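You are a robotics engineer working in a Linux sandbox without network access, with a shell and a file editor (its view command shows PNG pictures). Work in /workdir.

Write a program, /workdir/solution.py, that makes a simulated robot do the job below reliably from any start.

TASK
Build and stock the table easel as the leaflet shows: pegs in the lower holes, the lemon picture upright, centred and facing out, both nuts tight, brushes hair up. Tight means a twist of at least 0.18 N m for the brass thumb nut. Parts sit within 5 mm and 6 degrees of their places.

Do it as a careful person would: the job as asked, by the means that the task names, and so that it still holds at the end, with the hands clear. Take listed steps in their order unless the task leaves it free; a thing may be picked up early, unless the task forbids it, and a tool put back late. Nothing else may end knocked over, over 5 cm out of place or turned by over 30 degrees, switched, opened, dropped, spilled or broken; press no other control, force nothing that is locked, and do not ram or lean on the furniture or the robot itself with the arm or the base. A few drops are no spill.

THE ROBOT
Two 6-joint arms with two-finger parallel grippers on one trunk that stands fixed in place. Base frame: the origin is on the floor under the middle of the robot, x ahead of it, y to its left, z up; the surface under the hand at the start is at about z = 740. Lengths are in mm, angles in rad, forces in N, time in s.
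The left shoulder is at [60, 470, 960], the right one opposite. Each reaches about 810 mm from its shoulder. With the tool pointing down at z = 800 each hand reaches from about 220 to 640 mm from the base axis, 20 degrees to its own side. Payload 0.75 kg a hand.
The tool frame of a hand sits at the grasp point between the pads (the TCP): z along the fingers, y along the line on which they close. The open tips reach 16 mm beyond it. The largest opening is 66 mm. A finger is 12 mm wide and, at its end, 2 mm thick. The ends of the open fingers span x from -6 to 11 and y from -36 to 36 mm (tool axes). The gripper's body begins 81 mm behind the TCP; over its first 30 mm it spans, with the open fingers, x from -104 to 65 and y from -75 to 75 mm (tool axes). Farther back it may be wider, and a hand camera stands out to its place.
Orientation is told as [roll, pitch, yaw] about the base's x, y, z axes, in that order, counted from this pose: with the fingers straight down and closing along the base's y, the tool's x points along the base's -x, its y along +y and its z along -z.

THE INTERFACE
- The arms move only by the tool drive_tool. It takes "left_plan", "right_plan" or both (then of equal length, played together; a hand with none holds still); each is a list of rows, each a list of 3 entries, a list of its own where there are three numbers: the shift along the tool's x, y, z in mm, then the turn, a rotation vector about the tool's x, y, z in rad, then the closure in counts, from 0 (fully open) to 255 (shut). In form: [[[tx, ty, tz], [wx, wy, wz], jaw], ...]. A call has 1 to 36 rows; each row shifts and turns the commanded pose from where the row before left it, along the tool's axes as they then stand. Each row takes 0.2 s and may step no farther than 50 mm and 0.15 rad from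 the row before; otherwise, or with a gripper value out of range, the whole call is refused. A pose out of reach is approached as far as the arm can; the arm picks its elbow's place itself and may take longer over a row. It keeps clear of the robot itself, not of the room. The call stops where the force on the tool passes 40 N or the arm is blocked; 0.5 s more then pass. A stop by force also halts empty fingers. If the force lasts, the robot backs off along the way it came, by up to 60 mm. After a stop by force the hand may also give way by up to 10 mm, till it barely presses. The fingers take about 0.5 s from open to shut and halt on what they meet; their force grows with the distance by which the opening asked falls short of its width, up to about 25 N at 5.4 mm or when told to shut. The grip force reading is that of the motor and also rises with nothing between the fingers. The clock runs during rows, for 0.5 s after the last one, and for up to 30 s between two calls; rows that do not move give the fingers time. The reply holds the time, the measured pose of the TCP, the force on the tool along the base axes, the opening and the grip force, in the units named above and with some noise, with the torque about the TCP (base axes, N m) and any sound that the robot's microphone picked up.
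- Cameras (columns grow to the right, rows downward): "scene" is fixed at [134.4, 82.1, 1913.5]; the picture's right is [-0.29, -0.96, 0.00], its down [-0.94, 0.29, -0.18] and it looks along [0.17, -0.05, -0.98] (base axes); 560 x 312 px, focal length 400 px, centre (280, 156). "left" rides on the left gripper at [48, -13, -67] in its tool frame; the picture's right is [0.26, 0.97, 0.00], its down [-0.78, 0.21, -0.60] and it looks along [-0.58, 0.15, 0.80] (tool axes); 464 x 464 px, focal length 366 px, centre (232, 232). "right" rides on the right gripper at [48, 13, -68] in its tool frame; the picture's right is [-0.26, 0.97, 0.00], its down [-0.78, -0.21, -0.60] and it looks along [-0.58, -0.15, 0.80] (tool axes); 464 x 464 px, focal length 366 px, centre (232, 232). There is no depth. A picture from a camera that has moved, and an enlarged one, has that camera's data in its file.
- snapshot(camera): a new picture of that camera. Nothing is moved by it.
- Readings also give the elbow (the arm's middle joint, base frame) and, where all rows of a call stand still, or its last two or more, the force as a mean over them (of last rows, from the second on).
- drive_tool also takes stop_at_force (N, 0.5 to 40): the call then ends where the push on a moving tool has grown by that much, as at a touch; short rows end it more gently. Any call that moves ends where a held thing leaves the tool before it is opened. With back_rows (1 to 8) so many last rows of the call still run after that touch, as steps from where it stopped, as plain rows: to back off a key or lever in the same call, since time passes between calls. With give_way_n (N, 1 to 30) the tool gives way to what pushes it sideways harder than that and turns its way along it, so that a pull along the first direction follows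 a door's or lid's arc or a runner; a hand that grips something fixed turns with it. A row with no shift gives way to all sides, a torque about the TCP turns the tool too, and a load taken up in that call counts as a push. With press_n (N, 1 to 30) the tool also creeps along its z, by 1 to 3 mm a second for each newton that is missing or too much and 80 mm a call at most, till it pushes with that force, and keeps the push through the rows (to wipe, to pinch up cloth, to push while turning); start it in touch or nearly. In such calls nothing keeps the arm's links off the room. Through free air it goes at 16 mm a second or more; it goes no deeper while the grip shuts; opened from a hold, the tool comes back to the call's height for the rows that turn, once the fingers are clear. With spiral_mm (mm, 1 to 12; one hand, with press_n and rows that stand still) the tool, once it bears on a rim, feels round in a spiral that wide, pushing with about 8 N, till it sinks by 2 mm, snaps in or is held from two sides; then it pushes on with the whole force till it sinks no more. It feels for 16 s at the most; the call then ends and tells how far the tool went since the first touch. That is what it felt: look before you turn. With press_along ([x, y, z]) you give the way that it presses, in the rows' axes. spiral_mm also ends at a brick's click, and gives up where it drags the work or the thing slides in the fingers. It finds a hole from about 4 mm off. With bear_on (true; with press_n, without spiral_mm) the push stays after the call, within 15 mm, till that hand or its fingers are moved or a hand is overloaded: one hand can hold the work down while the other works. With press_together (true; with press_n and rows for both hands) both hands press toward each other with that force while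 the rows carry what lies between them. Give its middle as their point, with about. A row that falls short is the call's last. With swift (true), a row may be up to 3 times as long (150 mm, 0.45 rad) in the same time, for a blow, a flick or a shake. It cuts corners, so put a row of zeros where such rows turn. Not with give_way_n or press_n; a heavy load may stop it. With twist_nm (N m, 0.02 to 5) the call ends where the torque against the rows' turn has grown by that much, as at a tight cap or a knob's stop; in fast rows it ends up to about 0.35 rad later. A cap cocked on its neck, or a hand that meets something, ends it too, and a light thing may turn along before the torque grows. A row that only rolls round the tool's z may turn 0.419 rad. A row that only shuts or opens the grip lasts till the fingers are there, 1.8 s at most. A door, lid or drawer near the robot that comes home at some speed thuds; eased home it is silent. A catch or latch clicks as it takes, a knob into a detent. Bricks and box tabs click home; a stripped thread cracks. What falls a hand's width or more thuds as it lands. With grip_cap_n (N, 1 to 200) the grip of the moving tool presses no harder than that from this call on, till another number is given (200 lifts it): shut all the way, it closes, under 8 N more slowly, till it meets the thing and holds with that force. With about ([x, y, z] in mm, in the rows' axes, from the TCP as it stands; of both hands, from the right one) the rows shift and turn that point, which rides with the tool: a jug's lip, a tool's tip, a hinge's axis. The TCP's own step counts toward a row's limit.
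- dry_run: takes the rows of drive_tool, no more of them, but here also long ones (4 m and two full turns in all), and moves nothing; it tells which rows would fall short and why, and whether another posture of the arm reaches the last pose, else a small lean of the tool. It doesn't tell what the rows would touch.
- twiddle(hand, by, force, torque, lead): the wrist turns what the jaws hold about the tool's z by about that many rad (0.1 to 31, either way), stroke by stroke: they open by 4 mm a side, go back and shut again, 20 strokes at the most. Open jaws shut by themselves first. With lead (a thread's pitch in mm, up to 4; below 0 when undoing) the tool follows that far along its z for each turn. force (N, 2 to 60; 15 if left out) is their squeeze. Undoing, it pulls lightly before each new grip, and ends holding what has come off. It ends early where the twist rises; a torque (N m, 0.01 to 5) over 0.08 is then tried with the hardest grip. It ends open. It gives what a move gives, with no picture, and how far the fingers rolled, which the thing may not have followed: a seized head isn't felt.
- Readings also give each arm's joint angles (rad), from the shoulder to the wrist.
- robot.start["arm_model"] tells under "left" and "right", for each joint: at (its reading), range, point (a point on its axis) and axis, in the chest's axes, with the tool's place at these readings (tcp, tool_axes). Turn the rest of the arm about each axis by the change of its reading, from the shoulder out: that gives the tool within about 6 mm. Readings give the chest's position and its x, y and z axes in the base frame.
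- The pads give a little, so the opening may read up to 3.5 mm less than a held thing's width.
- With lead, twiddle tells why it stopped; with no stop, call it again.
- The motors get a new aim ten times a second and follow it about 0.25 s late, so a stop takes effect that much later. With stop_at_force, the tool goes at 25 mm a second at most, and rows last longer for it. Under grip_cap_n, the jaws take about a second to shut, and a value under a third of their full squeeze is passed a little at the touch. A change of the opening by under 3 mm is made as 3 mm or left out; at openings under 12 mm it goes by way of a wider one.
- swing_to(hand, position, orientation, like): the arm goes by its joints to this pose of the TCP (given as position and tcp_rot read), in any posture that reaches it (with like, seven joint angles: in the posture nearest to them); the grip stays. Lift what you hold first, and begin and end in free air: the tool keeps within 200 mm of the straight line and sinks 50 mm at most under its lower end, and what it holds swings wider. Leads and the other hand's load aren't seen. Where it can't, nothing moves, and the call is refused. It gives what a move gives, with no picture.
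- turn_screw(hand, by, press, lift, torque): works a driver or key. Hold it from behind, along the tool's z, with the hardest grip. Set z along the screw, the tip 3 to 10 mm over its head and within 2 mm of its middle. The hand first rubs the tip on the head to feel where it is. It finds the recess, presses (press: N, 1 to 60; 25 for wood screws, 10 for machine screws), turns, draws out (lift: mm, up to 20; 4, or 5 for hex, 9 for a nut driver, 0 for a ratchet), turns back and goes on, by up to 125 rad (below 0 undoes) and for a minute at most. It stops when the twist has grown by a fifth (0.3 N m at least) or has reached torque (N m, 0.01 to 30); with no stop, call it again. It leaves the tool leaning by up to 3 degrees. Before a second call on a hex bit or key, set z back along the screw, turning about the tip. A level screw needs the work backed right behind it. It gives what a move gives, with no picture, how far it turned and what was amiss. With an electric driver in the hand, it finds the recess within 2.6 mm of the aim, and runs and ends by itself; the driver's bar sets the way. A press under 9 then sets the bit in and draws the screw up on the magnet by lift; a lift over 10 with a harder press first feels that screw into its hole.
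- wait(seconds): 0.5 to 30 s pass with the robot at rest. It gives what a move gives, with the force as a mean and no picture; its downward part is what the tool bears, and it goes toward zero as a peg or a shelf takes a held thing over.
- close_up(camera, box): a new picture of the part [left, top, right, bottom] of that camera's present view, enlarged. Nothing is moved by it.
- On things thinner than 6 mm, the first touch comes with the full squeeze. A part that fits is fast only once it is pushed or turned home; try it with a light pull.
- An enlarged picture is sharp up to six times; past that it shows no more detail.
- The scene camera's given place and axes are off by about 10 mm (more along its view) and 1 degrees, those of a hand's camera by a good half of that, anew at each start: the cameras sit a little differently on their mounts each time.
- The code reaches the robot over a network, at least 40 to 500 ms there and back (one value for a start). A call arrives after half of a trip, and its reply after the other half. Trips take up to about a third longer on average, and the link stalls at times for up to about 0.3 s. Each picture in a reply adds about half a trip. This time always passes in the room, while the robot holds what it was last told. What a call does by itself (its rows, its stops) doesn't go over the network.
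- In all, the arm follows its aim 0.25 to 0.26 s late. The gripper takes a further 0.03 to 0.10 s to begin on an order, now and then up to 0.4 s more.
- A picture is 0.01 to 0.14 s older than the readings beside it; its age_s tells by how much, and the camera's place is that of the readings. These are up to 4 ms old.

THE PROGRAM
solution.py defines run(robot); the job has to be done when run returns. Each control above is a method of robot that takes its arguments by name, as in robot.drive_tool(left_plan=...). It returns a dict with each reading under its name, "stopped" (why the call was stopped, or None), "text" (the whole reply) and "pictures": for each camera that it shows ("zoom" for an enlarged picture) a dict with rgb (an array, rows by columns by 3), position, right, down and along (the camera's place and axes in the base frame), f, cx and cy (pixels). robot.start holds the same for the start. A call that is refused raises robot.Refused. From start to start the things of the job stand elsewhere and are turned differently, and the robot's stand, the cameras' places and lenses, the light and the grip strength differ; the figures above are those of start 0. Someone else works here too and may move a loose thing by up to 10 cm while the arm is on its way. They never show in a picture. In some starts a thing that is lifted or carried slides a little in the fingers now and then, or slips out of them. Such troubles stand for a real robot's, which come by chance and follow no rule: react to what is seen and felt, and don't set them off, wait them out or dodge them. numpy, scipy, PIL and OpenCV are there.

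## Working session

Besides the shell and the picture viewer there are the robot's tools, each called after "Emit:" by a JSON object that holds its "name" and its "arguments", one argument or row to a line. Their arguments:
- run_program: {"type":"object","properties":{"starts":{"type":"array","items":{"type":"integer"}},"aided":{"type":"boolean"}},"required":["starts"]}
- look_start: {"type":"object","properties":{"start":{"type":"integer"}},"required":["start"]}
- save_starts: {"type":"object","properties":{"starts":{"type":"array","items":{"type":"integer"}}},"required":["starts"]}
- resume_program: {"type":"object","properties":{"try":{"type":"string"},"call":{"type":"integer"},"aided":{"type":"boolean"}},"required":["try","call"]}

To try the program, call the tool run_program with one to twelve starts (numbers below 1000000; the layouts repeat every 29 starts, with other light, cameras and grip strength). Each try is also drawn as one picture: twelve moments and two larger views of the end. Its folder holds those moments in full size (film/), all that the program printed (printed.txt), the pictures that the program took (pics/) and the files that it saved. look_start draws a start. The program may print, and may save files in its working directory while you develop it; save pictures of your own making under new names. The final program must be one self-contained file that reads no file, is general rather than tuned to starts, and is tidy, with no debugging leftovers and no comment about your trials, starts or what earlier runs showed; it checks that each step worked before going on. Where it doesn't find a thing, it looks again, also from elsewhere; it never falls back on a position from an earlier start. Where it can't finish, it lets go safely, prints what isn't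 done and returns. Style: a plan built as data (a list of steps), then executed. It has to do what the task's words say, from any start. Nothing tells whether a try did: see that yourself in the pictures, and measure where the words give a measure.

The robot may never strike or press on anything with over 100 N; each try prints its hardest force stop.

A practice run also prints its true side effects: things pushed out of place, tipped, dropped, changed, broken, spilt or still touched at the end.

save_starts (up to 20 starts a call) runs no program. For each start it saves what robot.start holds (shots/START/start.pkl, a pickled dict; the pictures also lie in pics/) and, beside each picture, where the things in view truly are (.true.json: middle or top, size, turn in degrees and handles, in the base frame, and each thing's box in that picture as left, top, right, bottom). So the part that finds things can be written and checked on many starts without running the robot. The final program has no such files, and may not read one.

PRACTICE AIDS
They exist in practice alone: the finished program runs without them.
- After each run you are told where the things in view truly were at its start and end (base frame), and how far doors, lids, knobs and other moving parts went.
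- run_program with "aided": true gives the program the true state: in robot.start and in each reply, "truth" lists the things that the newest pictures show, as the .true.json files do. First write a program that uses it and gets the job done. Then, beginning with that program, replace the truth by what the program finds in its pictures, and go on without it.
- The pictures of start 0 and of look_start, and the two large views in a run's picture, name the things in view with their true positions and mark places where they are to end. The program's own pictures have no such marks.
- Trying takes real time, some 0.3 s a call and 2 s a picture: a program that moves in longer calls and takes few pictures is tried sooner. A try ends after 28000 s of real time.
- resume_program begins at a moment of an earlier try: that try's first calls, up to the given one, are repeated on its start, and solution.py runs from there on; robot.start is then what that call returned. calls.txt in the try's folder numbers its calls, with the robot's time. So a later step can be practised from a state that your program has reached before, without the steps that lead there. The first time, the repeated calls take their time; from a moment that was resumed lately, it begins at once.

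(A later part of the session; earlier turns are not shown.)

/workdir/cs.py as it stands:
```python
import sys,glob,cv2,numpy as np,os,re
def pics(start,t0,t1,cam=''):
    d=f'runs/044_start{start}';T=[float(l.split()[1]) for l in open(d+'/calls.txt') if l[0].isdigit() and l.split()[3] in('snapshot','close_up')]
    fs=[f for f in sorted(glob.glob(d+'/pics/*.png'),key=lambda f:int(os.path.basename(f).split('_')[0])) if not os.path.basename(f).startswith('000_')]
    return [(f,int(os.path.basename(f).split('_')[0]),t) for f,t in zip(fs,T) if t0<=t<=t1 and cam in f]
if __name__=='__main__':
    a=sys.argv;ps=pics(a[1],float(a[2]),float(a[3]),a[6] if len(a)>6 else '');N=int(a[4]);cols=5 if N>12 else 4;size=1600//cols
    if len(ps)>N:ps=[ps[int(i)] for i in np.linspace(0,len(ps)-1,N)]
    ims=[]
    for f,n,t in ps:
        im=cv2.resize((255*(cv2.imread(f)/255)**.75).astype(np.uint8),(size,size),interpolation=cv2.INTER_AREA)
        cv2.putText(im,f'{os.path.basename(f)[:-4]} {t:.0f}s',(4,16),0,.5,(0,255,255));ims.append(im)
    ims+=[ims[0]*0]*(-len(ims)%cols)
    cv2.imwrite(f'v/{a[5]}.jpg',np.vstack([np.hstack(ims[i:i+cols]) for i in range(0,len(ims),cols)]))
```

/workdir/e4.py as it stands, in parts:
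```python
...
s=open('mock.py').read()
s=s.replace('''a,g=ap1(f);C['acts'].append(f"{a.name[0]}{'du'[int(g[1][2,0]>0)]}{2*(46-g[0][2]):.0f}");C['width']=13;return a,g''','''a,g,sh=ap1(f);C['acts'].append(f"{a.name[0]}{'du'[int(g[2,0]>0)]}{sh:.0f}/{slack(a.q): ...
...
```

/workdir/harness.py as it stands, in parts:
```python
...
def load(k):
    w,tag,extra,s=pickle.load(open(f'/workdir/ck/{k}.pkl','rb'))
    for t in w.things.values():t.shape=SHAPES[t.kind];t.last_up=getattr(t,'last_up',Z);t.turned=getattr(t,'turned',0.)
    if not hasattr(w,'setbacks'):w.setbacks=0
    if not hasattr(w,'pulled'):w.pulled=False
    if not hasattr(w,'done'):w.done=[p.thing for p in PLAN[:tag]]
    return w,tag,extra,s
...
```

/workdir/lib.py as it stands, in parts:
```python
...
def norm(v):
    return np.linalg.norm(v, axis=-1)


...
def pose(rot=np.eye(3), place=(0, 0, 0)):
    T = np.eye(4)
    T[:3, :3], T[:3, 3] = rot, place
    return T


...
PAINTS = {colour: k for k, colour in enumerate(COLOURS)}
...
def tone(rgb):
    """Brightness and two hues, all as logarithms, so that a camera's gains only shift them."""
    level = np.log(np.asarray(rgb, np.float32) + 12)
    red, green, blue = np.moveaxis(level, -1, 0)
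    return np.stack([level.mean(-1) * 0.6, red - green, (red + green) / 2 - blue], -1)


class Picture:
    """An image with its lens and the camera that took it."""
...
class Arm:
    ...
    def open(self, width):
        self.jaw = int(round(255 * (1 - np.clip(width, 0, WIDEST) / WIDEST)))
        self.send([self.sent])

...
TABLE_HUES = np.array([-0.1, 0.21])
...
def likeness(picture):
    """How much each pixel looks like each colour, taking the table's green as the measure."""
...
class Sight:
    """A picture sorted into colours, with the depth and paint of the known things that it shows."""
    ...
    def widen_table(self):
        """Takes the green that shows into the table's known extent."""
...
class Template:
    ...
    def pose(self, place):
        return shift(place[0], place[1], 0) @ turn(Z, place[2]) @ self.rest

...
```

View /workdir/v/b.jpg

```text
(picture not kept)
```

View /workdir/v/a.jpg

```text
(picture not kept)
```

```bash
cd /workdir; cat src/h_grasp.py
```

```text
# ---------------------------------------------------------------- choosing grasps

@dataclass
class Grasps:
    """Tool poses in a thing's frame, with the width that each takes and a cost."""
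    T: np.ndarray
    width: np.ndarray
    cost: np.ndarray

    def __add__(self, more):
        return Grasps(*(np.concatenate(pair) for pair in zip(vars(self).values(), vars(more).values())))


def pinches(closing, width, spots, ahead=-Z, angles=range(0, 360, 10)):
    """Grasps that close along an axis at some points, given with costs, and come from a fan of directions."""
    tools, costs = [], []
    for (point, cost), angle, sign in itertools.product(spots, angles, (1, -1)):
        along = move(turn(closing, np.radians(angle)), ahead)
        axes = np.c_[np.cross(sign * closing, along), sign * closing, along]
        tools.append(pose(axes, point - axes @ PAD))
        costs.append(cost)
    return Grasps(np.array(tools), np.full(len(costs), float(width)), np.array(costs, float))


def lengthwise(x, z, farthest, weight):
    return [((x, y, z), weight * abs(y) / 50) for y in np.linspace(-farthest, farthest, 13)]


def block_grasps(tilt):
    """Grasps across the block on the base, by a hand that is tilted to reach farther."""
    grasps = pinches(X, 37.6 + 20 * tilt, [((0, y, 0), 3 * tilt) for y in (-90, -30, 30, 90)])
    return replace(grasps, T=EASEL @ shift(0, 0, 24 - 12 * tilt) @ turn(Y, -tilt) @ grasps.T)


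LAST_RESORT = 40
POST_SPOTS = [((0, 0, z), abs(z - 120) / 40) for z in range(10, 231, 20)]
GRASPS = {
    'base': block_grasps(0) + block_grasps(0.33),
    'upright': pinches(Y, 22, POST_SPOTS) + pinches(X, 14, POST_SPOTS),
    'ledge': pinches(X, 52, lengthwise(-10, 7, 96, 2)),
    'clamp': pinches(X, 49, lengthwise(-8.5, 13, 84, 2)),
    'rail': pinches(X, 24, lengthwise(0, 7, 54, 1.5)) + pinches(Z, 14, lengthwise(0, 7, 54, 1.5), X),
    'canvas': pinches(X, 16, [((0, y, 114), abs(y) / 50) for y in range(-75, 76, 15)]
                      + [((0, y, z), 2) for y in (-78, 78) for z in (55, 70, 85, 100)]),
    'peg': pinches(Y, 14, [((0, 0, 34), 0)], angles=range(0, 181, 6)),
    'nut': pinches(Y, 25.5, [((0, 0, 13), 0)], angles=range(0, 91, 6))
    + pinches(Y, 25.5, [((0, 0, 8), 1)], angles=range(108, 181, 12))
    + pinches(Y, 25.5, [((0, 0, 19), LAST_RESORT)], angles=range(21, 43, 3)),
    'cup': pinches(Y, 49.5, [((0, 0, 43), 0)], angles=range(0, 91, 10))
    + pinches(Y, 44.5, [((0, 0, 14), 2)], angles=range(90, 181, 15)),
    **{f'{colour} pot': pinches(Y, 31.5, [((0, 0, 32), 0)], angles=range(0, 91, 10))
       + pinches(Y, 30, [((0, 0, 10), 2)], angles=range(90, 181, 15)) for colour in ('yellow', 'green')},
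    **{f'{colour} brush': pinches(Y, 11, [((0, 0, 80), 0), ((0, 0, 55), 1.5), ((0, 0, 112), 1.5)], angles=range(20, 141, 10))
       for colour in ('red', 'blue')}}
HOVER, RETREAT = 70.0, 50.0
LEANS = np.array([0, 0.15, 0.25, 0.35, 0.43, 0.5])
LAID_DOWN = ('upright', 'peg', 'red brush', 'blue brush')


def backed(tool, distance):
    return tool @ shift(0, 0, -distance)


def tipped(lean):
    """A canvas that is too far for an upright hand is pulled forward by its top, so that its holder tips."""
    return turn_about((-30, 0, -HOLDER_FLOOR), Y, -lean)


def forked(lean):
    """How the open hand is set against a grasp to reach over the top of a canvas that it is going to tip."""
    return turn_about((8, 0, 130), Y, -1.6 * lean) @ shift(-20 * (lean > 0), 0, 0)


def hand_at(arm, tool, opening):
    """An arm's links at a tool pose and backed off from there."""
    return [part for back in (0, RETREAT) for part in arm.placed(inverse(arm.side, backed(tool, back)), opening)]


@dataclass
class Target:
    """Where a thing is to go, the straight way by which it comes in, seen from there, what will be beside
    it, and how far it is to be turned clockwise there."""
    T: np.ndarray
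    out: np.ndarray
    distance: float
    beside: tuple = ()
    kind: str = 'fitted'
    stroke: float = 0.0


def on_table(T):
    return Target(T, Z, 35.0, kind='table')


def aloft(T, beside=()):
    return Target(T, Z, 0.0, beside, 'aloft')


@dataclass
class Station:
    """Where a tool takes or leaves a thing, how wide it opens there, and how far it tips the thing."""
    cost: float
    tool: np.ndarray = None
    opening: float = 0.0
    lean: float = 0.0


def cheapest(choices):
    return min(choices, key=lambda choice: choice.cost)


class Reach:
    """How well an arm can hold a thing at a target by each grasp, or as it is held. The costs are lower bounds
    until worked out. After setbacks chance has a say in them, so that other ways are tried."""

    def __init__(self, arm, thing, target, wanted=None, turns=48, leans=(0,), held=False):
        self.arm, self.thing, self.target, self.held = arm, thing, target, held
        self.grasps = Grasps(inv(thing.local)[None], np.array([arm.width]), np.zeros(1)) if held else GRASPS[thing.kind]
        self.floor = thing.shape.bottom(target.T) if target.kind == 'table' else TABLE_Z
        self.which = np.flatnonzero(np.ones(len(self.grasps.T)) if wanted is None else wanted)
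        self.tools = target.T @ symmetries(thing.shape, turns).repeat(len(leans), 0) @ self.grasps.T[self.which, None]
        self.leans, self.stations = np.resize(leans, self.tools.shape[1]), {}
        self.strain = np.square(self.leans / 0.35) + self.lift_off_table()
        forks, tips = (target.T @ np.array([way(lean) for lean in self.leans]) @ inv(target.T) for way in (forked, tipped))
        shares = np.linspace(0, 1, 4 + int(target.distance / 50))
        self.postures = inverse(arm.side, np.stack(
            [backed(forks @ self.tools, share * (RETREAT if target.kind == 'fitted' else HOVER)) for share in (1, 0.6, 0.25, 0)]
            + [tips @ shift(share * target.distance * target.out) @ self.tools for share in shares]
            + [target.T @ turn(Z, -angle) @ inv(target.T) @ self.tools for angle in np.arange(target.stroke, 0, -0.2)[::-1]], 2))
        room = slack(self.postures).min(-1)
        fine = (room > (-0.02 if held else 0.02)) & (np.abs(np.diff(self.postures, axis=-2)).max((-1, -2)) < 0.7)
        self.strain += np.where(fine, sum(3 * np.square(np.maximum(1 - room / ample, 0)) for ample in (0.35, 0.12)), np.inf)
        self.strain += arm.world.random.uniform(0, np.clip(arm.world.setbacks - 1, 0, 4), room.shape)
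        self.strain += (0.2 if thing.kind in KEPT_UPRIGHT else 0.03) * np.nan_to_num(self.postures[..., 4, 5]) ** 2
        self.costs, some = np.full(len(self.grasps.T), np.inf), self.strain.min(1) < np.inf
        self.which, self.tools, self.postures, self.strain = (a[some] for a in (self.which, self.tools, self.postures, self.strain))
        self.costs[self.which] = self.strain.min(1)

    def lift_off_table(self):
        """Raises the tools where the fingers would touch the table; gives the cost of that."""
        lowest = (self.tools[..., 2, :3:2] @ np.vstack([FINGER_TIP, FINGER_ROOT])[:, ::2].T).min(-1) + self.tools[..., 2, 3]
        rise = np.maximum(self.floor + 2 - lowest, 0)
        self.tools[..., 2, 3] += rise * (not self.held)
        level = (np.abs(self.tools[..., 2, 1]) < 0.2) & (self.tools[..., 2, 2] < 0.3)
        return np.where((rise < 6.5) & (level | (self.target.kind != 'table')), np.square(rise / 4), np.inf)

    def station(self, g):
        """The best station for a grasp, with the opening that leaves most room."""
        if g not in self.stations:
            tried = self.tried(g, np.searchsorted(self.which, g)) if g in self.which else ()
            self.stations[g] = cheapest([Station(np.inf), *tried])
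            self.costs[g] = self.stations[g].cost
        return self.stations[g]

    def tried(self, g, row):
        obstacles = self.arm.world.placed([self.thing]) + [(PLATFORM, np.eye(4)), *self.target.beside]
        width, some, best = self.grasps.width[g], np.flatnonzero(self.strain[row] < np.inf), np.inf

        def room(postures, opening, *more):
            return arm_clearance(self.arm, postures, obstacles + list(more), opening, floor=self.floor - 5) + 2.5 * self.held

        def cost(least):
            return np.where(least > 1, np.square(np.maximum(7 - least, 0)) / 8, np.inf)

        rooms = room(self.postures[row, some, 4], width) if len(some) else np.zeros(0)
        bounds = self.strain[row, some] + cost(rooms)
        for k in np.argsort(bounds)[:16]:
            if bounds[k] >= best - 0.2:
                break
            postures, lean = self.postures[row, some[k]], self.leans[some[k]]
            laden = room(postures[4:], width).min()
            openings = np.unique(np.minimum(width + np.array([WIDEST] if lean else [7, 12, 18, 28]), WIDEST))
            previous = np.inf
            for opening in openings if laden > 1 else ():
                itself = [] if self.held else [(self.thing.shape, self.target.T)]
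                least = min(laden, room(postures[:4], opening, *itself).min())
                total = self.strain[row, some[k]] + cost(least) + (openings[-1] - opening) / 50
                if total >= previous:
                    break
                yield Station(total, self.tools[row, some[k]], opening, lean)
                best, previous = min(best, total), total


@dataclass
class Carry:
    """One arm's way of taking a thing to a target."""
    cost: float
    arm: Arm = None
    width: float = 0.0
    pick: Station = None
    drop: Station = None
    target: Target = None


def link(start, end, liking=0.0):
    """The best carry between two reaches of an arm."""
    best, own = Carry(np.inf), start.grasps.cost + liking
    for _ in range(1500):
        g = (own + start.costs + end.costs).argmin()
        if own[g] + start.costs[g] + end.costs[g] >= best.cost - 0.2:
            break
        if g not in end.stations:
            end.station(g)
        elif g not in start.stations:
            start.station(g)
        if g in start.stations and g in end.stations:
            best = cheapest([best, Carry(own[g] + start.costs[g] + end.costs[g], start.arm, start.grasps.width[g],
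                                         start.station(g), end.station(g), end.target)])
    return best


def free_places(world, thing, count, ys, height=0.0, tumbled=False):
    """Random places within some bounds of y, well clear of everything, on the table or about that high above it."""
    lying = thing.kind in LAID_DOWN and not height
    rest = Template(thing.shape, thing.shape.settled(X) if lying else Z)
    places = []
    for _ in range(count // 2):
        poses = np.array([rest.pose(spot) for spot in world.random.uniform((250, ys[0], -np.pi), (620, ys[1], np.pi), (80, 3))])
        poses[:, 2, 3] += height * world.random.uniform(0.6, 1.4, len(poses))
        if tumbled:
            poses[:, :3, :3] = Rotation.from_quat(world.random.normal(size=(len(poses), 4))).as_matrix()
        skins = SKINS[thing.kind] @ poses[:, :3, :3].transpose(0, 2, 1) + poses[:, None, :3, 3]
        room = clearance(skins, np.zeros(skins.shape[1]), world.placed([thing]), TABLE_Z if height else 0, 70)
        inside = ((skins[..., :2] > world.table[0] + 25) & (skins[..., :2] < world.table[1] - 25)).all((1, 2))
        spots = move(inv(world['base'].T), poses[:, :3, 3]) - (0, 50, 0)
        places += list(poses[inside & ((spots[:, 0] < 0) | (np.abs(spots[:, 1]) > 260)) & (room > (60 if height else 24))])
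        if len(places) >= count:
            break
    return places[:count]


def pickers(world, thing):
    """The reaches for a thing where it is: in a hand, on the table or on the easel."""
    giver = world.holder_of(thing)
    if giver:
        return [Reach(world.other(giver), thing, aloft(thing.T, hand_at(giver, giver.T, giver.width + 20)))]
    place = on_table(thing.T) if thing.parent is None else Target(thing.T, Z, 0.0)
    leans = LEANS if world['holder'].parent is thing else (0,)
    return [Reach(arm, thing, place, turns=72, leans=leans) for arm in world.arms]


def possible(reaches):
    return any(reach.station(g).cost < np.inf for reach in reaches for g in reach.which[np.argsort(reach.costs[reach.which])])


def relay(starts, ends, height, tumbled):
    """The whole cost and the first carry of the best way found by a place on the table or, at a height, by the
    other hand."""
    thing, world, options, by_air = starts[0].thing, starts[0].arm.world, [], height > 0
    count = 80 if thing.shape.symmetry or tumbled else 30
    for T in free_places(world, thing, count, (-250, 250 if by_air else 600), height, tumbled):
        place = aloft(T) if by_air else on_table(T)
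        drops, picks = ([Reach(each.arm, thing, place, each.costs < np.inf, 12) for each in some] for some in (starts, ends))
        options += [(start, drop, pick, end) for start, drop in zip(starts, drops) for pick, end in zip(picks, ends)
                    if not by_air or start.arm is not end.arm]
    total, best, own = np.inf, None, GRASPS[thing.kind].cost
    for _ in range(40):
        bounds = [(own + a.costs + b.costs).min() + (own + c.costs + d.costs).min() for a, b, c, d in options]
        if min(bounds, default=np.inf) >= total - 0.5:
            break
        start, drop, pick, end = options.pop(np.argmin(bounds))
        towards = world.random.uniform(-1, 1, 2) * (0.02, 1.5 * (not thing.shape.symmetry)) * by_air
        first = link(start, drop, np.c_[start.grasps.T[:, 1, 3], start.grasps.T[:, 2, 2]] @ towards)
        if first.cost < np.inf:
            if by_air:
                pick.target = aloft(drop.target.T, hand_at(first.arm, first.drop.tool, first.width + 20))
            cost = first.cost + link(pick, end).cost
            total, best = (cost, first) if cost < total else (total, best)
    return total, best


def plan_fetch(world, thing, target):
    """The first carry that brings a thing toward a target: straight there, to the table or to the other hand."""
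    starts, ends = pickers(world, thing), [Reach(arm, thing, target) for arm in world.arms]
    best = cheapest(link(start, end) for start in starts for end in ends if start.arm is end.arm)
    total, handy = best.cost, thing.shape.radius > 60 and thing.kind != 'upright'
    for height, tumbled, detour in ((0, False, 4), (150, False, 6 if handy else 14), (220, True, 18)):
        if total > detour + 1.5 and (height or thing.kind != 'canvas') and all(map(possible, (starts, ends))):
            cost, first = relay(starts, ends, height, tumbled)
            total, best = (cost + detour, first) if cost + detour < total else (total, best)
    return replace(best, cost=total)


def plan_moves(world, thing, ys):
    """Carries of a thing to free places on the table, the best first."""
    carries = [link(start, Reach(start.arm, thing, on_table(T), start.costs < np.inf, 12))
               for start, T in itertools.product(pickers(world, thing), free_places(world, thing, 30, ys))]
    return sorted((carry for carry in carries if carry.cost < np.inf), key=lambda carry: carry.cost)


def plan_pulls(world):
    """Carries that draw the bare base a little nearer, once. It turns as it slides, unless it is pulled at its middle."""
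    base, carries, spots = world['base'], [], np.rint(GRASPS['base'].T[:, 1] @ np.r_[PAD, 1])
    for y in () if world.pulled else np.unique(spots):
        pivot = -10 - 160 ** 2 / (y + 10)
        goal = base.T @ turn_about((0, pivot, 0), Z, -38 / pivot)
        skin = move(goal, SKINS['base'])
        if clearance(skin[None], np.zeros(len(skin)), world.placed([base]), 0)[0] > 3:
            carries += [link(*(Reach(arm, base, Target(T, Z, 0.0, kind='table'), spots == y) for T in (base.T, goal)))
                        for arm in world.arms]
    return sorted((carry for carry in carries if carry.cost < np.inf), key=lambda carry: carry.cost)


def station_for(arm, target):
    """The best way to bring what a hand holds to a target."""
    station = Reach(arm, arm.load, target, held=True).station(0)
    if station.cost == np.inf:
        raise Trouble(f'the {arm.load.name} cannot be brought there as it is held')
    return station
```

```bash
cd /workdir; for f in runs/0[2-4]*/log.txt; do echo $f $(grep CHECKPOINT $f | tail -1 | sed 's/.*CHECKPOINT//'); done | awk '{print $1,$3,$(NF-4),$(NF-2)}' | tail -75 | column -c 200; cat > off.py <<'E'
import os;os.environ['OMP_NUM_THREADS']='1'
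import json,sys,glob
from lib import *
from cs import pics
np.set_printoptions(precision=2,suppress=True,linewidth=200)
class Cam:
    def __init__(s,T):s.T=T
def pic(f):
    j=json.load(open(f[:-3]+'json'));R=np.c_[j['right'],j['down'],j['along']];u,_,v=np.linalg.svd(R)
    return Picture(Cam(pose(u@v,np.array(j['position']))),cv2.imread(f)[...,::-1].copy(),j['f'],(j['cx'],j['cy']))
E
python3 - <<'E'
from off import *
ims=[]
for f in ['runs/044_start100/pics/%03d_left.png'%n for n in(25,56,59,217,219)]+['runs/044_start111/pics/%s.png'%n for n in('1387_left','1389_right','1393_zoom','1399_zoom','1404_zoom')]:
    p=pic(f);l=likeness(p);k=PAINTS['green'] if '111' in f else PAINTS['wood']
    ims.append(cv2.resize(np.vstack([p.rgb[...,::-1],(255*np.dstack([l[...,0]*0,l[...,0],l[...,k]])).astype(np.uint8)]),(320,640),interpolation=cv2.INTER_AREA))
    class W:table=np.array([(450.0, 0.0), (451.0, 1.0)])
    Sight(W,p).widen_table();print(f,W.table.ravel())
cv2.imwrite('v/a.jpg',np.vstack([np.hstack(ims[:5]),np.hstack(ims[5:])]))
E
```

```text
runs/044_start100/pics/025_left.png [ 278.32 -194.61  884.79  463.62]
runs/044_start100/pics/056_left.png [450.   0. 451.   1.]
runs/044_start100/pics/059_left.png [450.   0. 451.   1.]
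runs/044_start100/pics/217_left.png [450.   0. 451.   1.]
runs/044_start100/pics/219_left.png [450.   0. 451.   1.]
runs/044_start111/pics/1387_left.png [ 302.53 -281.17  451.      1.  ]
runs/044_start111/pics/1389_right.png [ 399.21 -245.77  761.01   35.12]
runs/044_start111/pics/1393_zoom.png [ 400.92 -257.01  535.27    1.  ]
runs/044_start111/pics/1399_zoom.png [ 403.41 -250.62  525.61    1.  ]
runs/044_start111/pics/1404_zoom.png [ 418.58 -264.04  464.96    1.  ]
bash: column: command not found
awk: cmd. line:1: (FILENAME=- FNR=1) fatal: attempt to access field -3
```

View /workdir/v/a.jpg

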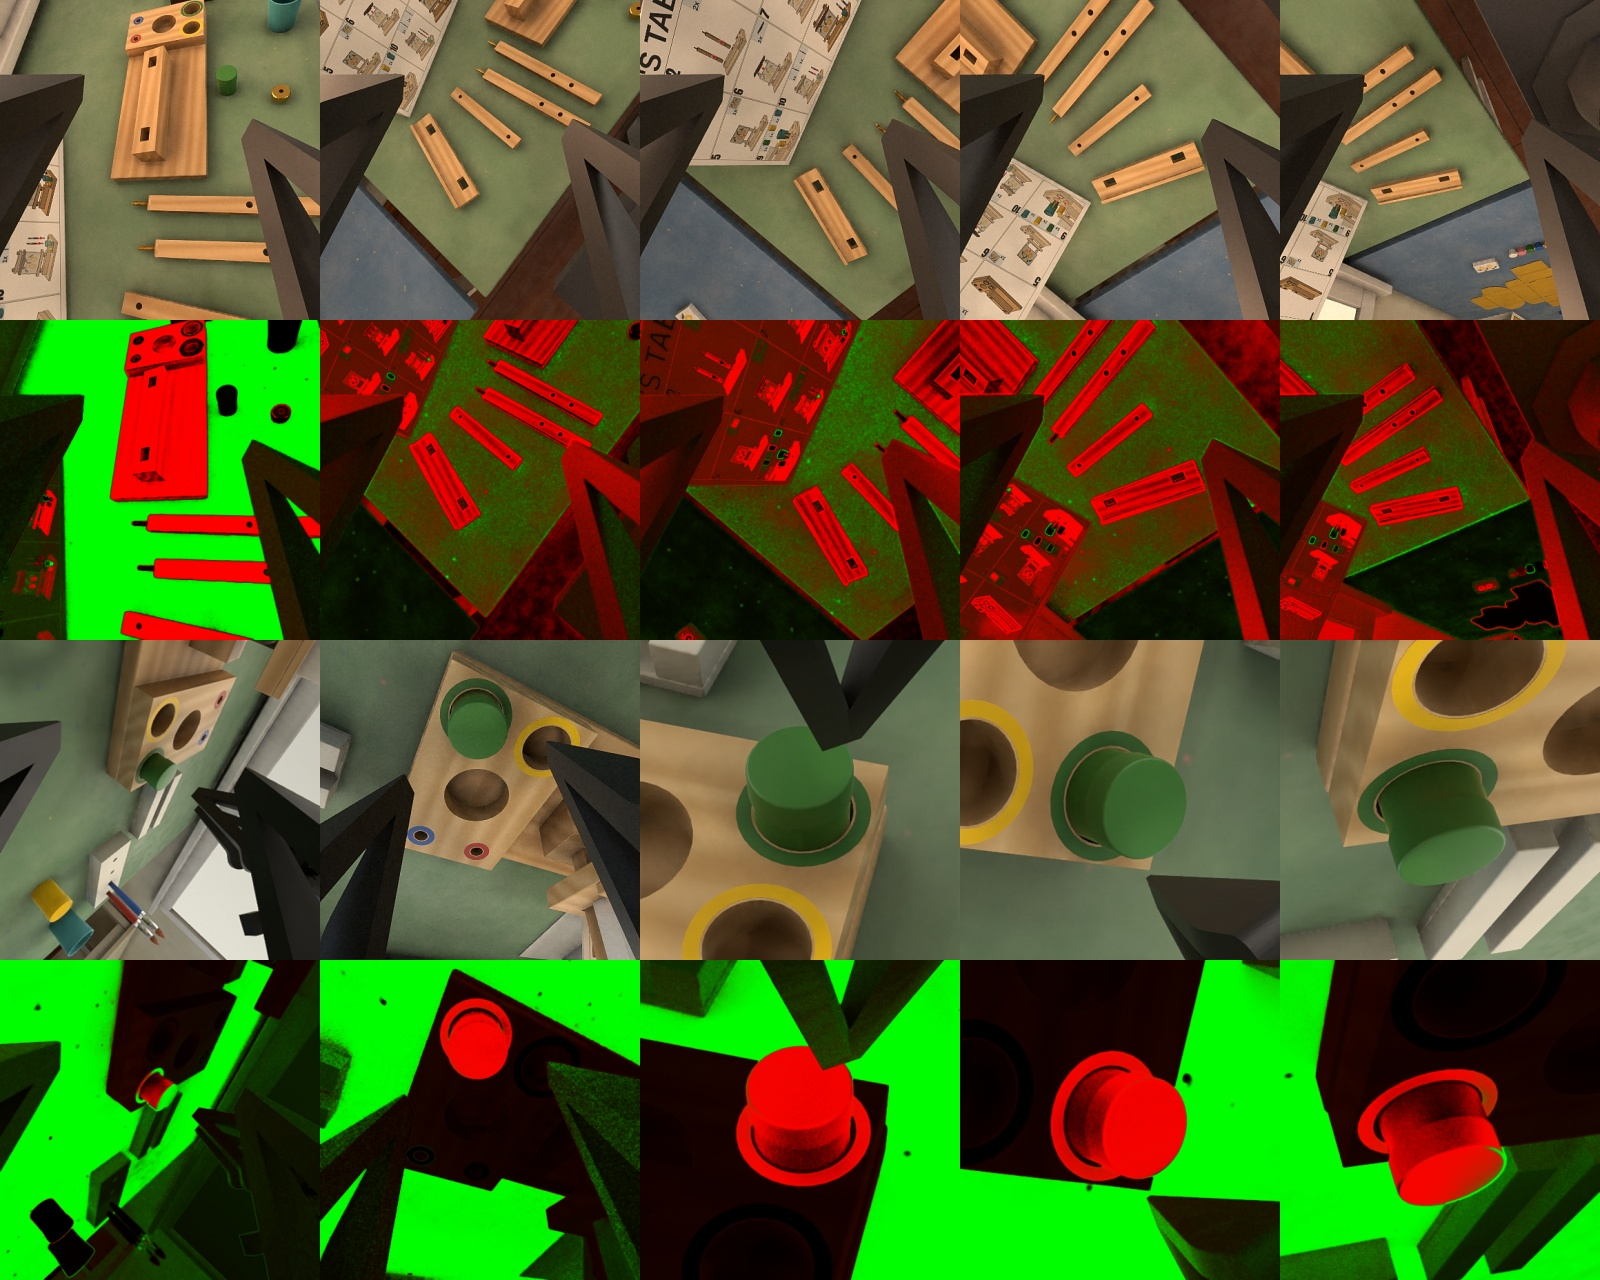

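```bash
cd /workdir; cat > hue.py <<'E'
from off import *
def old(few):
    table=np.r_[2.8,TABLE_HUES]
    for width in (0.12,0.08,0.05):
        green=few[(norm(few[:,1:]-table[1:])<width)&(few[:,0]>2.3)]
        table=np.median(green,0) if len(green)>60 else table
    return table
def few_of(f):
    rgb=cv2.imread(f)[...,::-1].copy();return tone(cv2.GaussianBlur(rgb,(0,0),0.7)[::4,::4]).reshape(-1,3)
def modes(few):
    f=few[few[:,0]>2.3];H=np.histogram2d(f[:,1],f[:,2],(50,60),((-.5,.5),(-.4,.8)))[0];H=cv2.GaussianBlur(H,(0,0),1)
    m=(H==cv2.dilate(H,np.ones((5,5))))&(H>8)
    return [(round(-.49+.02*i,2),round(-.39+.02*j,2),int(H[i,j])) for i,j in zip(*np.nonzero(m))]
if __name__=='__main__':
  for n in (9,25,56,59,61,127,217,219):
    few=few_of('runs/044_start100/pics/%03d_left.png'%n);print(n,old(few),[tuple(map(float,m)) for m in modes(few)])
  for d in sorted(glob.glob('runs/044_*')):
    for cam in('left','right'):
        fs=sorted(glob.glob(d+'/pics/0[0-9][0-9]_%s.png'%cam))[:14];t=np.array([old(few_of(f)) for f in fs])
        print(d[5:],cam,np.median(t,0),t.min(0)[1:],t.max(0)[1:])
E
python3 hue.py; grep -h CHECKPOINT runs/03[0-9]*/log.txt 2>/dev/null | tail -3; for r in $(ls runs | cut -c1-3 | uniq | tail -22); do n=$(ls -d runs/${r}_* | wc -l); f=$(ls runs/${r}_*/log.txt 2>/dev/null | head -1); [ -n "$f" ] && echo $r n=$n $(grep CHECKPOINT $f | head -1 | grep -o 't=[0-9.]*') $(grep CHECKPOINT $f | tail -1 | sed 's/.*CHECKPOINT//'); done
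```

```text
9 [ 2.82 -0.02  0.35] [(-0.01, 0.35, 479.0), (0.21, 0.31, 91.0), (0.37, 0.67, 128.0), (0.43, 0.55, 10.0)]
25 [ 2.84 -0.02  0.35] [(-0.01, 0.35, 527.0), (0.13, 0.25, 132.0), (0.21, 0.31, 87.0), (0.35, 0.67, 110.0)]
56 [ 2.8  -0.1   0.21] [(-0.03, -0.03, 124.0), (-0.03, 0.37, 409.0), (0.07, 0.11, 39.0), (0.13, 0.25, 124.0), (0.33, 0.63, 54.0), (0.49, 0.59, 27.0)]
59 [ 2.8  -0.1   0.21] [(-0.05, -0.05, 153.0), (-0.03, 0.35, 268.0), (0.11, 0.15, 39.0), (0.15, 0.25, 310.0), (0.35, 0.65, 42.0)]
61 [ 2.8  -0.1   0.21] [(-0.03, 0.35, 359.0), (0.13, 0.21, 114.0), (0.19, 0.29, 162.0), (0.35, 0.65, 110.0), (0.39, 0.45, 11.0), (0.47, 0.57, 11.0)]
127 [ 2.8  -0.1   0.21] [(-0.01, 0.35, 417.0), (0.13, 0.25, 98.0), (0.19, 0.31, 121.0), (0.35, 0.65, 104.0)]
217 [ 2.8  -0.1   0.21] [(-0.05, -0.05, 99.0), (-0.03, 0.37, 364.0), (0.09, 0.13, 19.0), (0.13, 0.25, 159.0), (0.21, 0.41, 15.0), (0.35, 0.67, 81.0), (0.43, 0.51, 28.0)]
219 [ 2.8  -0.1   0.21] [(-0.03, -0.03, 127.0), (-0.03, 0.37, 295.0), (0.15, 0.25, 164.0), (0.33, 0.65, 32.0), (0.49, 0.59, 21.0)]
044_start100 left [ 2.8  -0.1   0.21] [-0.1   0.21] [-0.02  0.36]
044_start100 right [ 2.78 -0.12  0.21] [-0.13  0.2 ] [-0.12  0.21]
044_start103 left [ 2.78 -0.06  0.28] [-0.07  0.27] [-0.05  0.29]
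044_start103 right [ 2.86 -0.08  0.25] [-0.09  0.25] [-0.07  0.26]
044_start105 left [ 2.88 -0.07  0.28] [-0.08  0.28] [-0.07  0.29]
044_start105 right [ 2.86 -0.12  0.23] [-0.13  0.23] [-0.12  0.24]
044_start108 left [ 2.77 -0.1   0.22] [-0.11  0.22] [-0.1   0.23]
044_start108 right [ 2.84 -0.03  0.29] [-0.04  0.28] [-0.03  0.29]
044_start111 left [ 2.8  -0.13  0.22] [-0.15  0.21] [-0.12  0.23]
044_start111 right [ 2.81 -0.14  0.2 ] [-0.14  0.18] [-0.13  0.21]
044_start114 left [ 2.93 -0.08  0.23] [-0.09  0.23] [-0.07  0.24]
044_start114 right [ 2.84 -0.13  0.19] [-0.13  0.19] [-0.12  0.21]
044_start87 left [ 2.98 -0.07  0.25] [-0.08  0.24] [-0.06  0.26]
044_start87 right [ 3.06 -0.13  0.23] [-0.14  0.19] [-0.12  0.23]
044_start89 left [ 2.91 -0.1   0.23] [-0.11  0.22] [-0.1   0.23]
044_start89 right [ 2.94 -0.1   0.24] [-0.1   0.23] [-0.09  0.24]
044_start91 left [ 2.84 -0.15  0.16] [-0.15  0.16] [-0.14  0.17]
044_start91 right [ 2.85 -0.11  0.2 ] [-0.11  0.19] [-0.1   0.21]
044_start94 left [ 2.93 -0.11  0.19] [-0.12  0.18] [-0.11  0.21]
044_start94 right [ 3.03 -0.12  0.17] [-0.12  0.16] [-0.11  0.18]
044_start96 left [ 2.76 -0.11  0.25] [-0.12  0.25] [-0.09  0.26]
044_start96 right [ 2.88 -0.11  0.24] [-0.12  0.23] [-0.11  0.24]
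044_start98 left [ 2.79 -0.09  0.25] [-0.09  0.25] [-0.09  0.26]
044_start98 right [ 2.86 -0.12  0.19] [-0.12  0.19] [-0.11  0.2 ]
c795 p60 CHECKPOINT 10 t=1638.2 1638.2_0.85_-0.92 rows 2051 wall 887 cpu 9 mb 166
c821 p73 CHECKPOINT 11 t=1686.0 1686.0_0.58_0.37 rows 2206 wall 984 cpu 13 mb 166
c1006 p122 CHECKPOINT 12 t=2193.9 2193.9_0.76_1.37 rows 4142 wall 2048 cpu 20 mb 179
023 n=2 t=625.1 0 t=625.1 625.1_-0.88_-1.21 rows 1862 wall 533 cpu 84
024 n=1
025 n=1 t=274.6 2 t=385.3 385.3_0.87_0.87 rows 631 wall 284 cpu 11
026 n=1 t=441.0 2 t=441.0 441.0_0.55_1.05 rows 164 wall 85 cpu 7
027 n=1 t=417.7 2 t=417.7 417.7_-0.89_-0.06 rows 98 wall 34 cpu 2
028 n=1 t=414.9 2 t=414.9 414.9_-0.89_-0.11 rows 85 wall 36 cpu 3
029 n=1 t=412.5 3 t=477.9 477.9_0.56_0.96 rows 297 wall 107 cpu 6
030 n=1 t=479.1 7 t=1110.8 1110.8_0.10_-0.90 rows 1804 wall 827 cpu 68
031 n=1 t=1112.0 8 t=1444.8 1444.8_0.44_0.47 rows 1102 wall 459 cpu 15
032 n=1 t=1812.1 8 t=1888.8 1888.8_0.44_0.47 rows 1610 wall 524 cpu 7
033 n=1 t=1446.1 10 t=1849.3 1849.3_0.91_0.55 rows 1476 wall 507 cpu 8
034 n=1 t=1446.0 14 t=2769.4 2769.4_1.38_1.08 rows 4683 wall 1771 cpu 31
035 n=1 t=1446.1 13 t=2236.8 2236.8_-0.89_0.02 rows 2482 wall 1034 cpu 31
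036 n=12 t=132.8 1 t=627.0 627.0_-0.17_-0.91 rows 1121 wall 1112 cpu 234 mb 286
037 n=12 t=148.0 3 t=463.2 463.2_0.34_1.17 rows 1267 wall 1059 cpu 112 mb 286
038 n=1 t=1614.5 12 t=2193.9 2193.9_0.76_1.37 rows 4142 wall 2048 cpu 20 mb 179
042 n=12 t=216.8 12 t=2565.4 2565.4_0.20_0.70 rows 7385 wall 5274 cpu 239 mb 285
043 n=12 t=209.0 9 t=1093.4 1093.4_1.12_-0.90 rows 3259 wall 1892 cpu 167 mb 289
```

```bash
cd /workdir; cat src/e_arm.py; cat ed.py; ls shots | tr '\n' ' '
```

```text
# ---------------------------------------------------------------- driving an arm

def joint_reading(reply, name):
    return np.delete(np.array(reply[name + '_joint angles'], float), 2)


def told_pose(shot):
    u, _, v = np.linalg.svd(np.array([shot['right'], shot['down'], shot['along']]).T)
    return pose(u @ v, shot['position'])


def hand_spheres(side):
    """Points with radii that cover a gripper and, apart from it, one finger."""
    def cover(pieces):
        skins = [Solid(points).skin(spacing) for points, spacing, _ in pieces]
        return np.vstack([np.c_[skin, np.full(len(skin), piece[2])] for skin, piece in zip(skins, pieces)])
    return (cover([(piece, 16, 4) for piece in hand_pieces(side)]),
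            cover([(FINGER_TIP, 5, 0), (FINGER_ROOT, 11, 1.5)]))


class Arm:
    """An arm with its gripper and camera. It offsets each command by the joints' sag and friction."""
    PARKED = np.array([-0.9, -0.5, 1.7, 0.0, 1.5, 0.0])
    MASSES = ((1, 0.8, (20, 0, 200)), (2, 0.7, (0, 0, 160)), (5, 0.9, (0, 0, 90)))
    SOFTNESS = np.array([0, 2.75, 2.55, 9, 4.5, 0]) / 1000
    FRICTION = np.array([4, 12, 6.5, 4, 4, 5]) / 1000
    GRAIN = np.array([0.1] * 3 + [np.radians(0.01)] * 3)  # the robot rounds each row to this

    def __init__(self, world, name):
        self.world, self.name, self.side = world, name, SIDES[name]
        start = world.robot.start
        self.joints = Joints(world.belief, self.side, joint_reading(start, name))
        self.camera = Frame(world.belief, name)
        self.camera.put(told_pose(start['pictures'][name]), doubt(5, 0.008), self.joints)
        self.hand, self.finger = hand_spheres(self.side)
        self.width, self.jaw, self.load = start[name + '_grip_width'], 0, None
        self.way, self.turned_at, self.learned, self.trust = np.ones(6, int), None, np.zeros((2, 6)), 0
        self.sent, self.aim, self.views, self.wrench = None, None, 0, None

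    @property
    def q(self):
        return self.joints.q

    @property
    def T(self):
        return self.joints.T

    def placed(self, q=None, opening=None):
        """Its links and fingers as placed shapes."""
        frames, opening = chain(self.side, self.q if q is None else q), opening or self.width
        return ([(UPPER_LINK, frames[1]), (LOWER_LINK, frames[2]), (HANDS[self.side], frames[6])]
                + [(FINGERS[sign], frames[6] @ shift(0, sign * opening / 2, 0)) for sign in (1, -1)])

    def spheres(self, postures, opening):
        """Centres, for each posture, and radii of spheres that cover the arm."""
        frames, finger = chain(self.side, postures), self.finger + (0, opening / 2, 0, 0)
        links = [(6, np.vstack([self.hand, finger, finger * (1, -1, 1, 1)])),
                 (2, np.array([(0, 0, z, 46.0) for z in range(0, 301, 30)])),
                 (1, np.array([(0, 0, z, 55.0) for z in range(180, 301, 40)]))]
        centres = [points[:, :3] @ frames[k][:, :3, :3].transpose(0, 2, 1) + frames[k][:, None, :3, 3]
                   for k, points in links]
        return np.concatenate(centres, 1), np.concatenate([points[:, 3] for _, points in links])

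    def sag(self, q):
        frames, S, torque = chain(self.side, q), screws(self.side, q), np.zeros(6)
        for k, mass, centre in self.MASSES:
            torque[:k + 1] += 9.8e-3 * mass * (S[:3].T + np.cross(S[3:].T, move(frames[k], centre)))[:k + 1, 2]
        return self.SOFTNESS * torque

    def lag(self, q):
        """How far a command has to lie beyond joints that have come to rest."""
        return self.sag(q) + self.learned[(self.way + 1) // 2, range(6)]

    def excess(self):
        return self.sent - self.joints.reading - self.joints.errors[2] - self.lag(self.q)

    def learn(self):
        """Corrects the lag by where the last free move ended, as far as the readings and pictures tell."""
        used = (self.way + 1) // 2, range(6)
        self.learned[used], self.trust = np.clip(self.learned[used] + self.trust * self.excess(), -0.016, 0.016), 0

    def anchor(self):
        """Makes the commanded pose known by naming it."""
        q = self.joints.reading + self.sag(self.q)
        T = forward(self.side, q)
        try:
            self.world.call('swing_to', hand=self.name, position=T[:3, 3].tolist(), like=np.insert(q, 2, 0).tolist(),
                            orientation=Rotation.from_matrix(T[:3, :3] @ DOWN).as_euler('xyz').tolist())
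        except self.world.robot.Refused:
            pass
        self.sent, self.aim, self.trust = q, T, 0

    def send(self, commands, **options):
        rows, longer = [], 3 if options.get('swift') else 1
        for T in forward(self.side, np.array(commands)):
            step = gap(self.aim, T)
            parts = int(max(norm(step[:3]) / 49, norm(step[3:]) / 0.148) / longer) + 1
            for here in [nudge(self.aim, step * (k + 1) / parts) for k in range(parts)]:
                row = np.rint(gap(self.aim, here) / self.GRAIN) * self.GRAIN
                self.aim = nudge(self.aim, row)
                rows.append([row[:3].tolist(), row[3:].tolist(), self.jaw])
        self.sent = commands[-1]
        for k in range(0, len(rows), 36):
            stopped = self.world.call('drive_tool', **{self.name + '_plan': rows[k:k + 36]}, **options)['stopped']
            if stopped:
                self.anchor()
                raise Stopped(f'the {self.name} arm was {stopped}')

    def commands(self, path, pace):
        """Those that lead through the postures of a path by at most pace mm a row."""
        tools, turns = forward(self.side, path), np.abs(np.diff(path, axis=0))
        strides = np.maximum(norm(np.diff(tools[:, :3, 3], axis=0)), 260 * norm(turns))
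        run = np.r_[0, np.cumsum(strides + 1e-6)]
        for count in itertools.count(1):
            ramp = np.minimum(np.minimum(np.arange(count) + 1, count - np.arange(count)), max(1, min(pace / 8, 4)))
            if run[-1] * ramp.max() / ramp.sum() <= pace:
                break
        stops = np.r_[0, np.cumsum(ramp)] / ramp.sum() * run[-1]
        postures = np.array([np.interp(stops, run, column) for column in path.T]).T
        commands = []
        for k, q in enumerate(postures):
            ahead = postures[k:] - q
            change = ahead[(np.abs(ahead) > 0.0015).argmax(0), range(6)]
            way = np.where(change != 0, np.sign(change), self.way).astype(int)
            self.way, self.turned_at = way, np.where(way != self.way, q, self.turned_at)
            commands.append(q - self.joints.errors[:2].sum(0) + self.lag(q) + self.FRICTION * self.way)
        return commands + commands[-1:]

    def follow(self, *legs, pace=35.0, touching=False, **options):
        """Moves through the postures of some legs, at one pace or at one for each leg."""
        self.learn()
        commands, start, self.turned_at, paces = [], self.q, self.q, np.resize(pace, len(legs))
        for leg, pace in zip(legs, paces):
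            path = np.vstack([start, leg])
            commands, start = commands + self.commands(path, pace), path[-1]
        commands += commands[-1:] * int(pace < 15) + [commands[-1] - self.FRICTION * self.way]
        self.send(commands, swift=bool(paces.max() > 40), **options)
        if np.abs(self.excess()).max() > 0.09:
            self.anchor()
            raise Trouble(f'the {self.name} arm did not get where it was sent')
        self.trust = (0.25 if pace > 25 else 0.45) * (self.way * (start - self.turned_at) > 0.005) * (not touching)

    def straight(self, start, T):
        path = inverse(self.side, between(start, T))
        if slack(path).min() < -0.09 or np.abs(np.diff(np.vstack([self.q, path]), axis=0)).max() > 0.5:
            raise Trouble(f'the {self.name} arm cannot go straight there')
        return path

    def go(self, T, pace=12.0, touching=False):
        """Takes the tool to a pose in a straight line."""
        self.follow(self.straight(self.T, T)[1:], pace=pace, touching=touching)

    def run_up(self, T, back):
        """Comes to a pose from a little way back, so that all joints have taken up their slack for going on."""
        path = self.straight(shift(back) @ T, T)
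        run = path[-1] - path[0]
        way = np.where(np.abs(run) > 0.0005, np.sign(run), self.way)
        run = way * np.maximum(way * run, 0.008)
        self.follow([path[-1] - run], [path[-1] - run / 4], path[-1:], pace=5)

    def off_by(self, T):
        step = gap(self.T, T)
        return max(norm(step[:3]), 80 * norm(step[3:]))

    def settle(self, T, back, within=1.3):
        """Goes to a pose and tries again, from a little way back, until the readings agree."""
        if self.off_by(T) > 7:
            self.go(T)
        for _ in range(3):
            if self.off_by(T) > within:
                self.run_up(T, back)

    def open(self, width):
        self.jaw = int(round(255 * (1 - np.clip(width, 0, WIDEST) / WIDEST)))
        self.send([self.sent])

    def shut(self, force):
        self.learn()
        self.jaw = 255
        self.send([self.sent] * 2, grip_cap_n=force)
def sub(f,a,b,n=1):
    f='/workdir/src/'+f if '/' not in f else f
    s=open(f).read();assert s.count(a)>=1,(f,a);open(f,'w').write(s.replace(a,b) if n==0 else s.replace(a,b,n))
def span(f,a,b,new):
    f='/workdir/src/'+f if '/' not in f else f
    s=open(f).read();i=s.index(a);j=s.index(b,i+1) if b else len(s);open(f,'w').write(s[:i]+new+s[j:])
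0 1 10 11 12 13 14 15 16 17 18 19 2 3 4 5 6 7 8 9 
```

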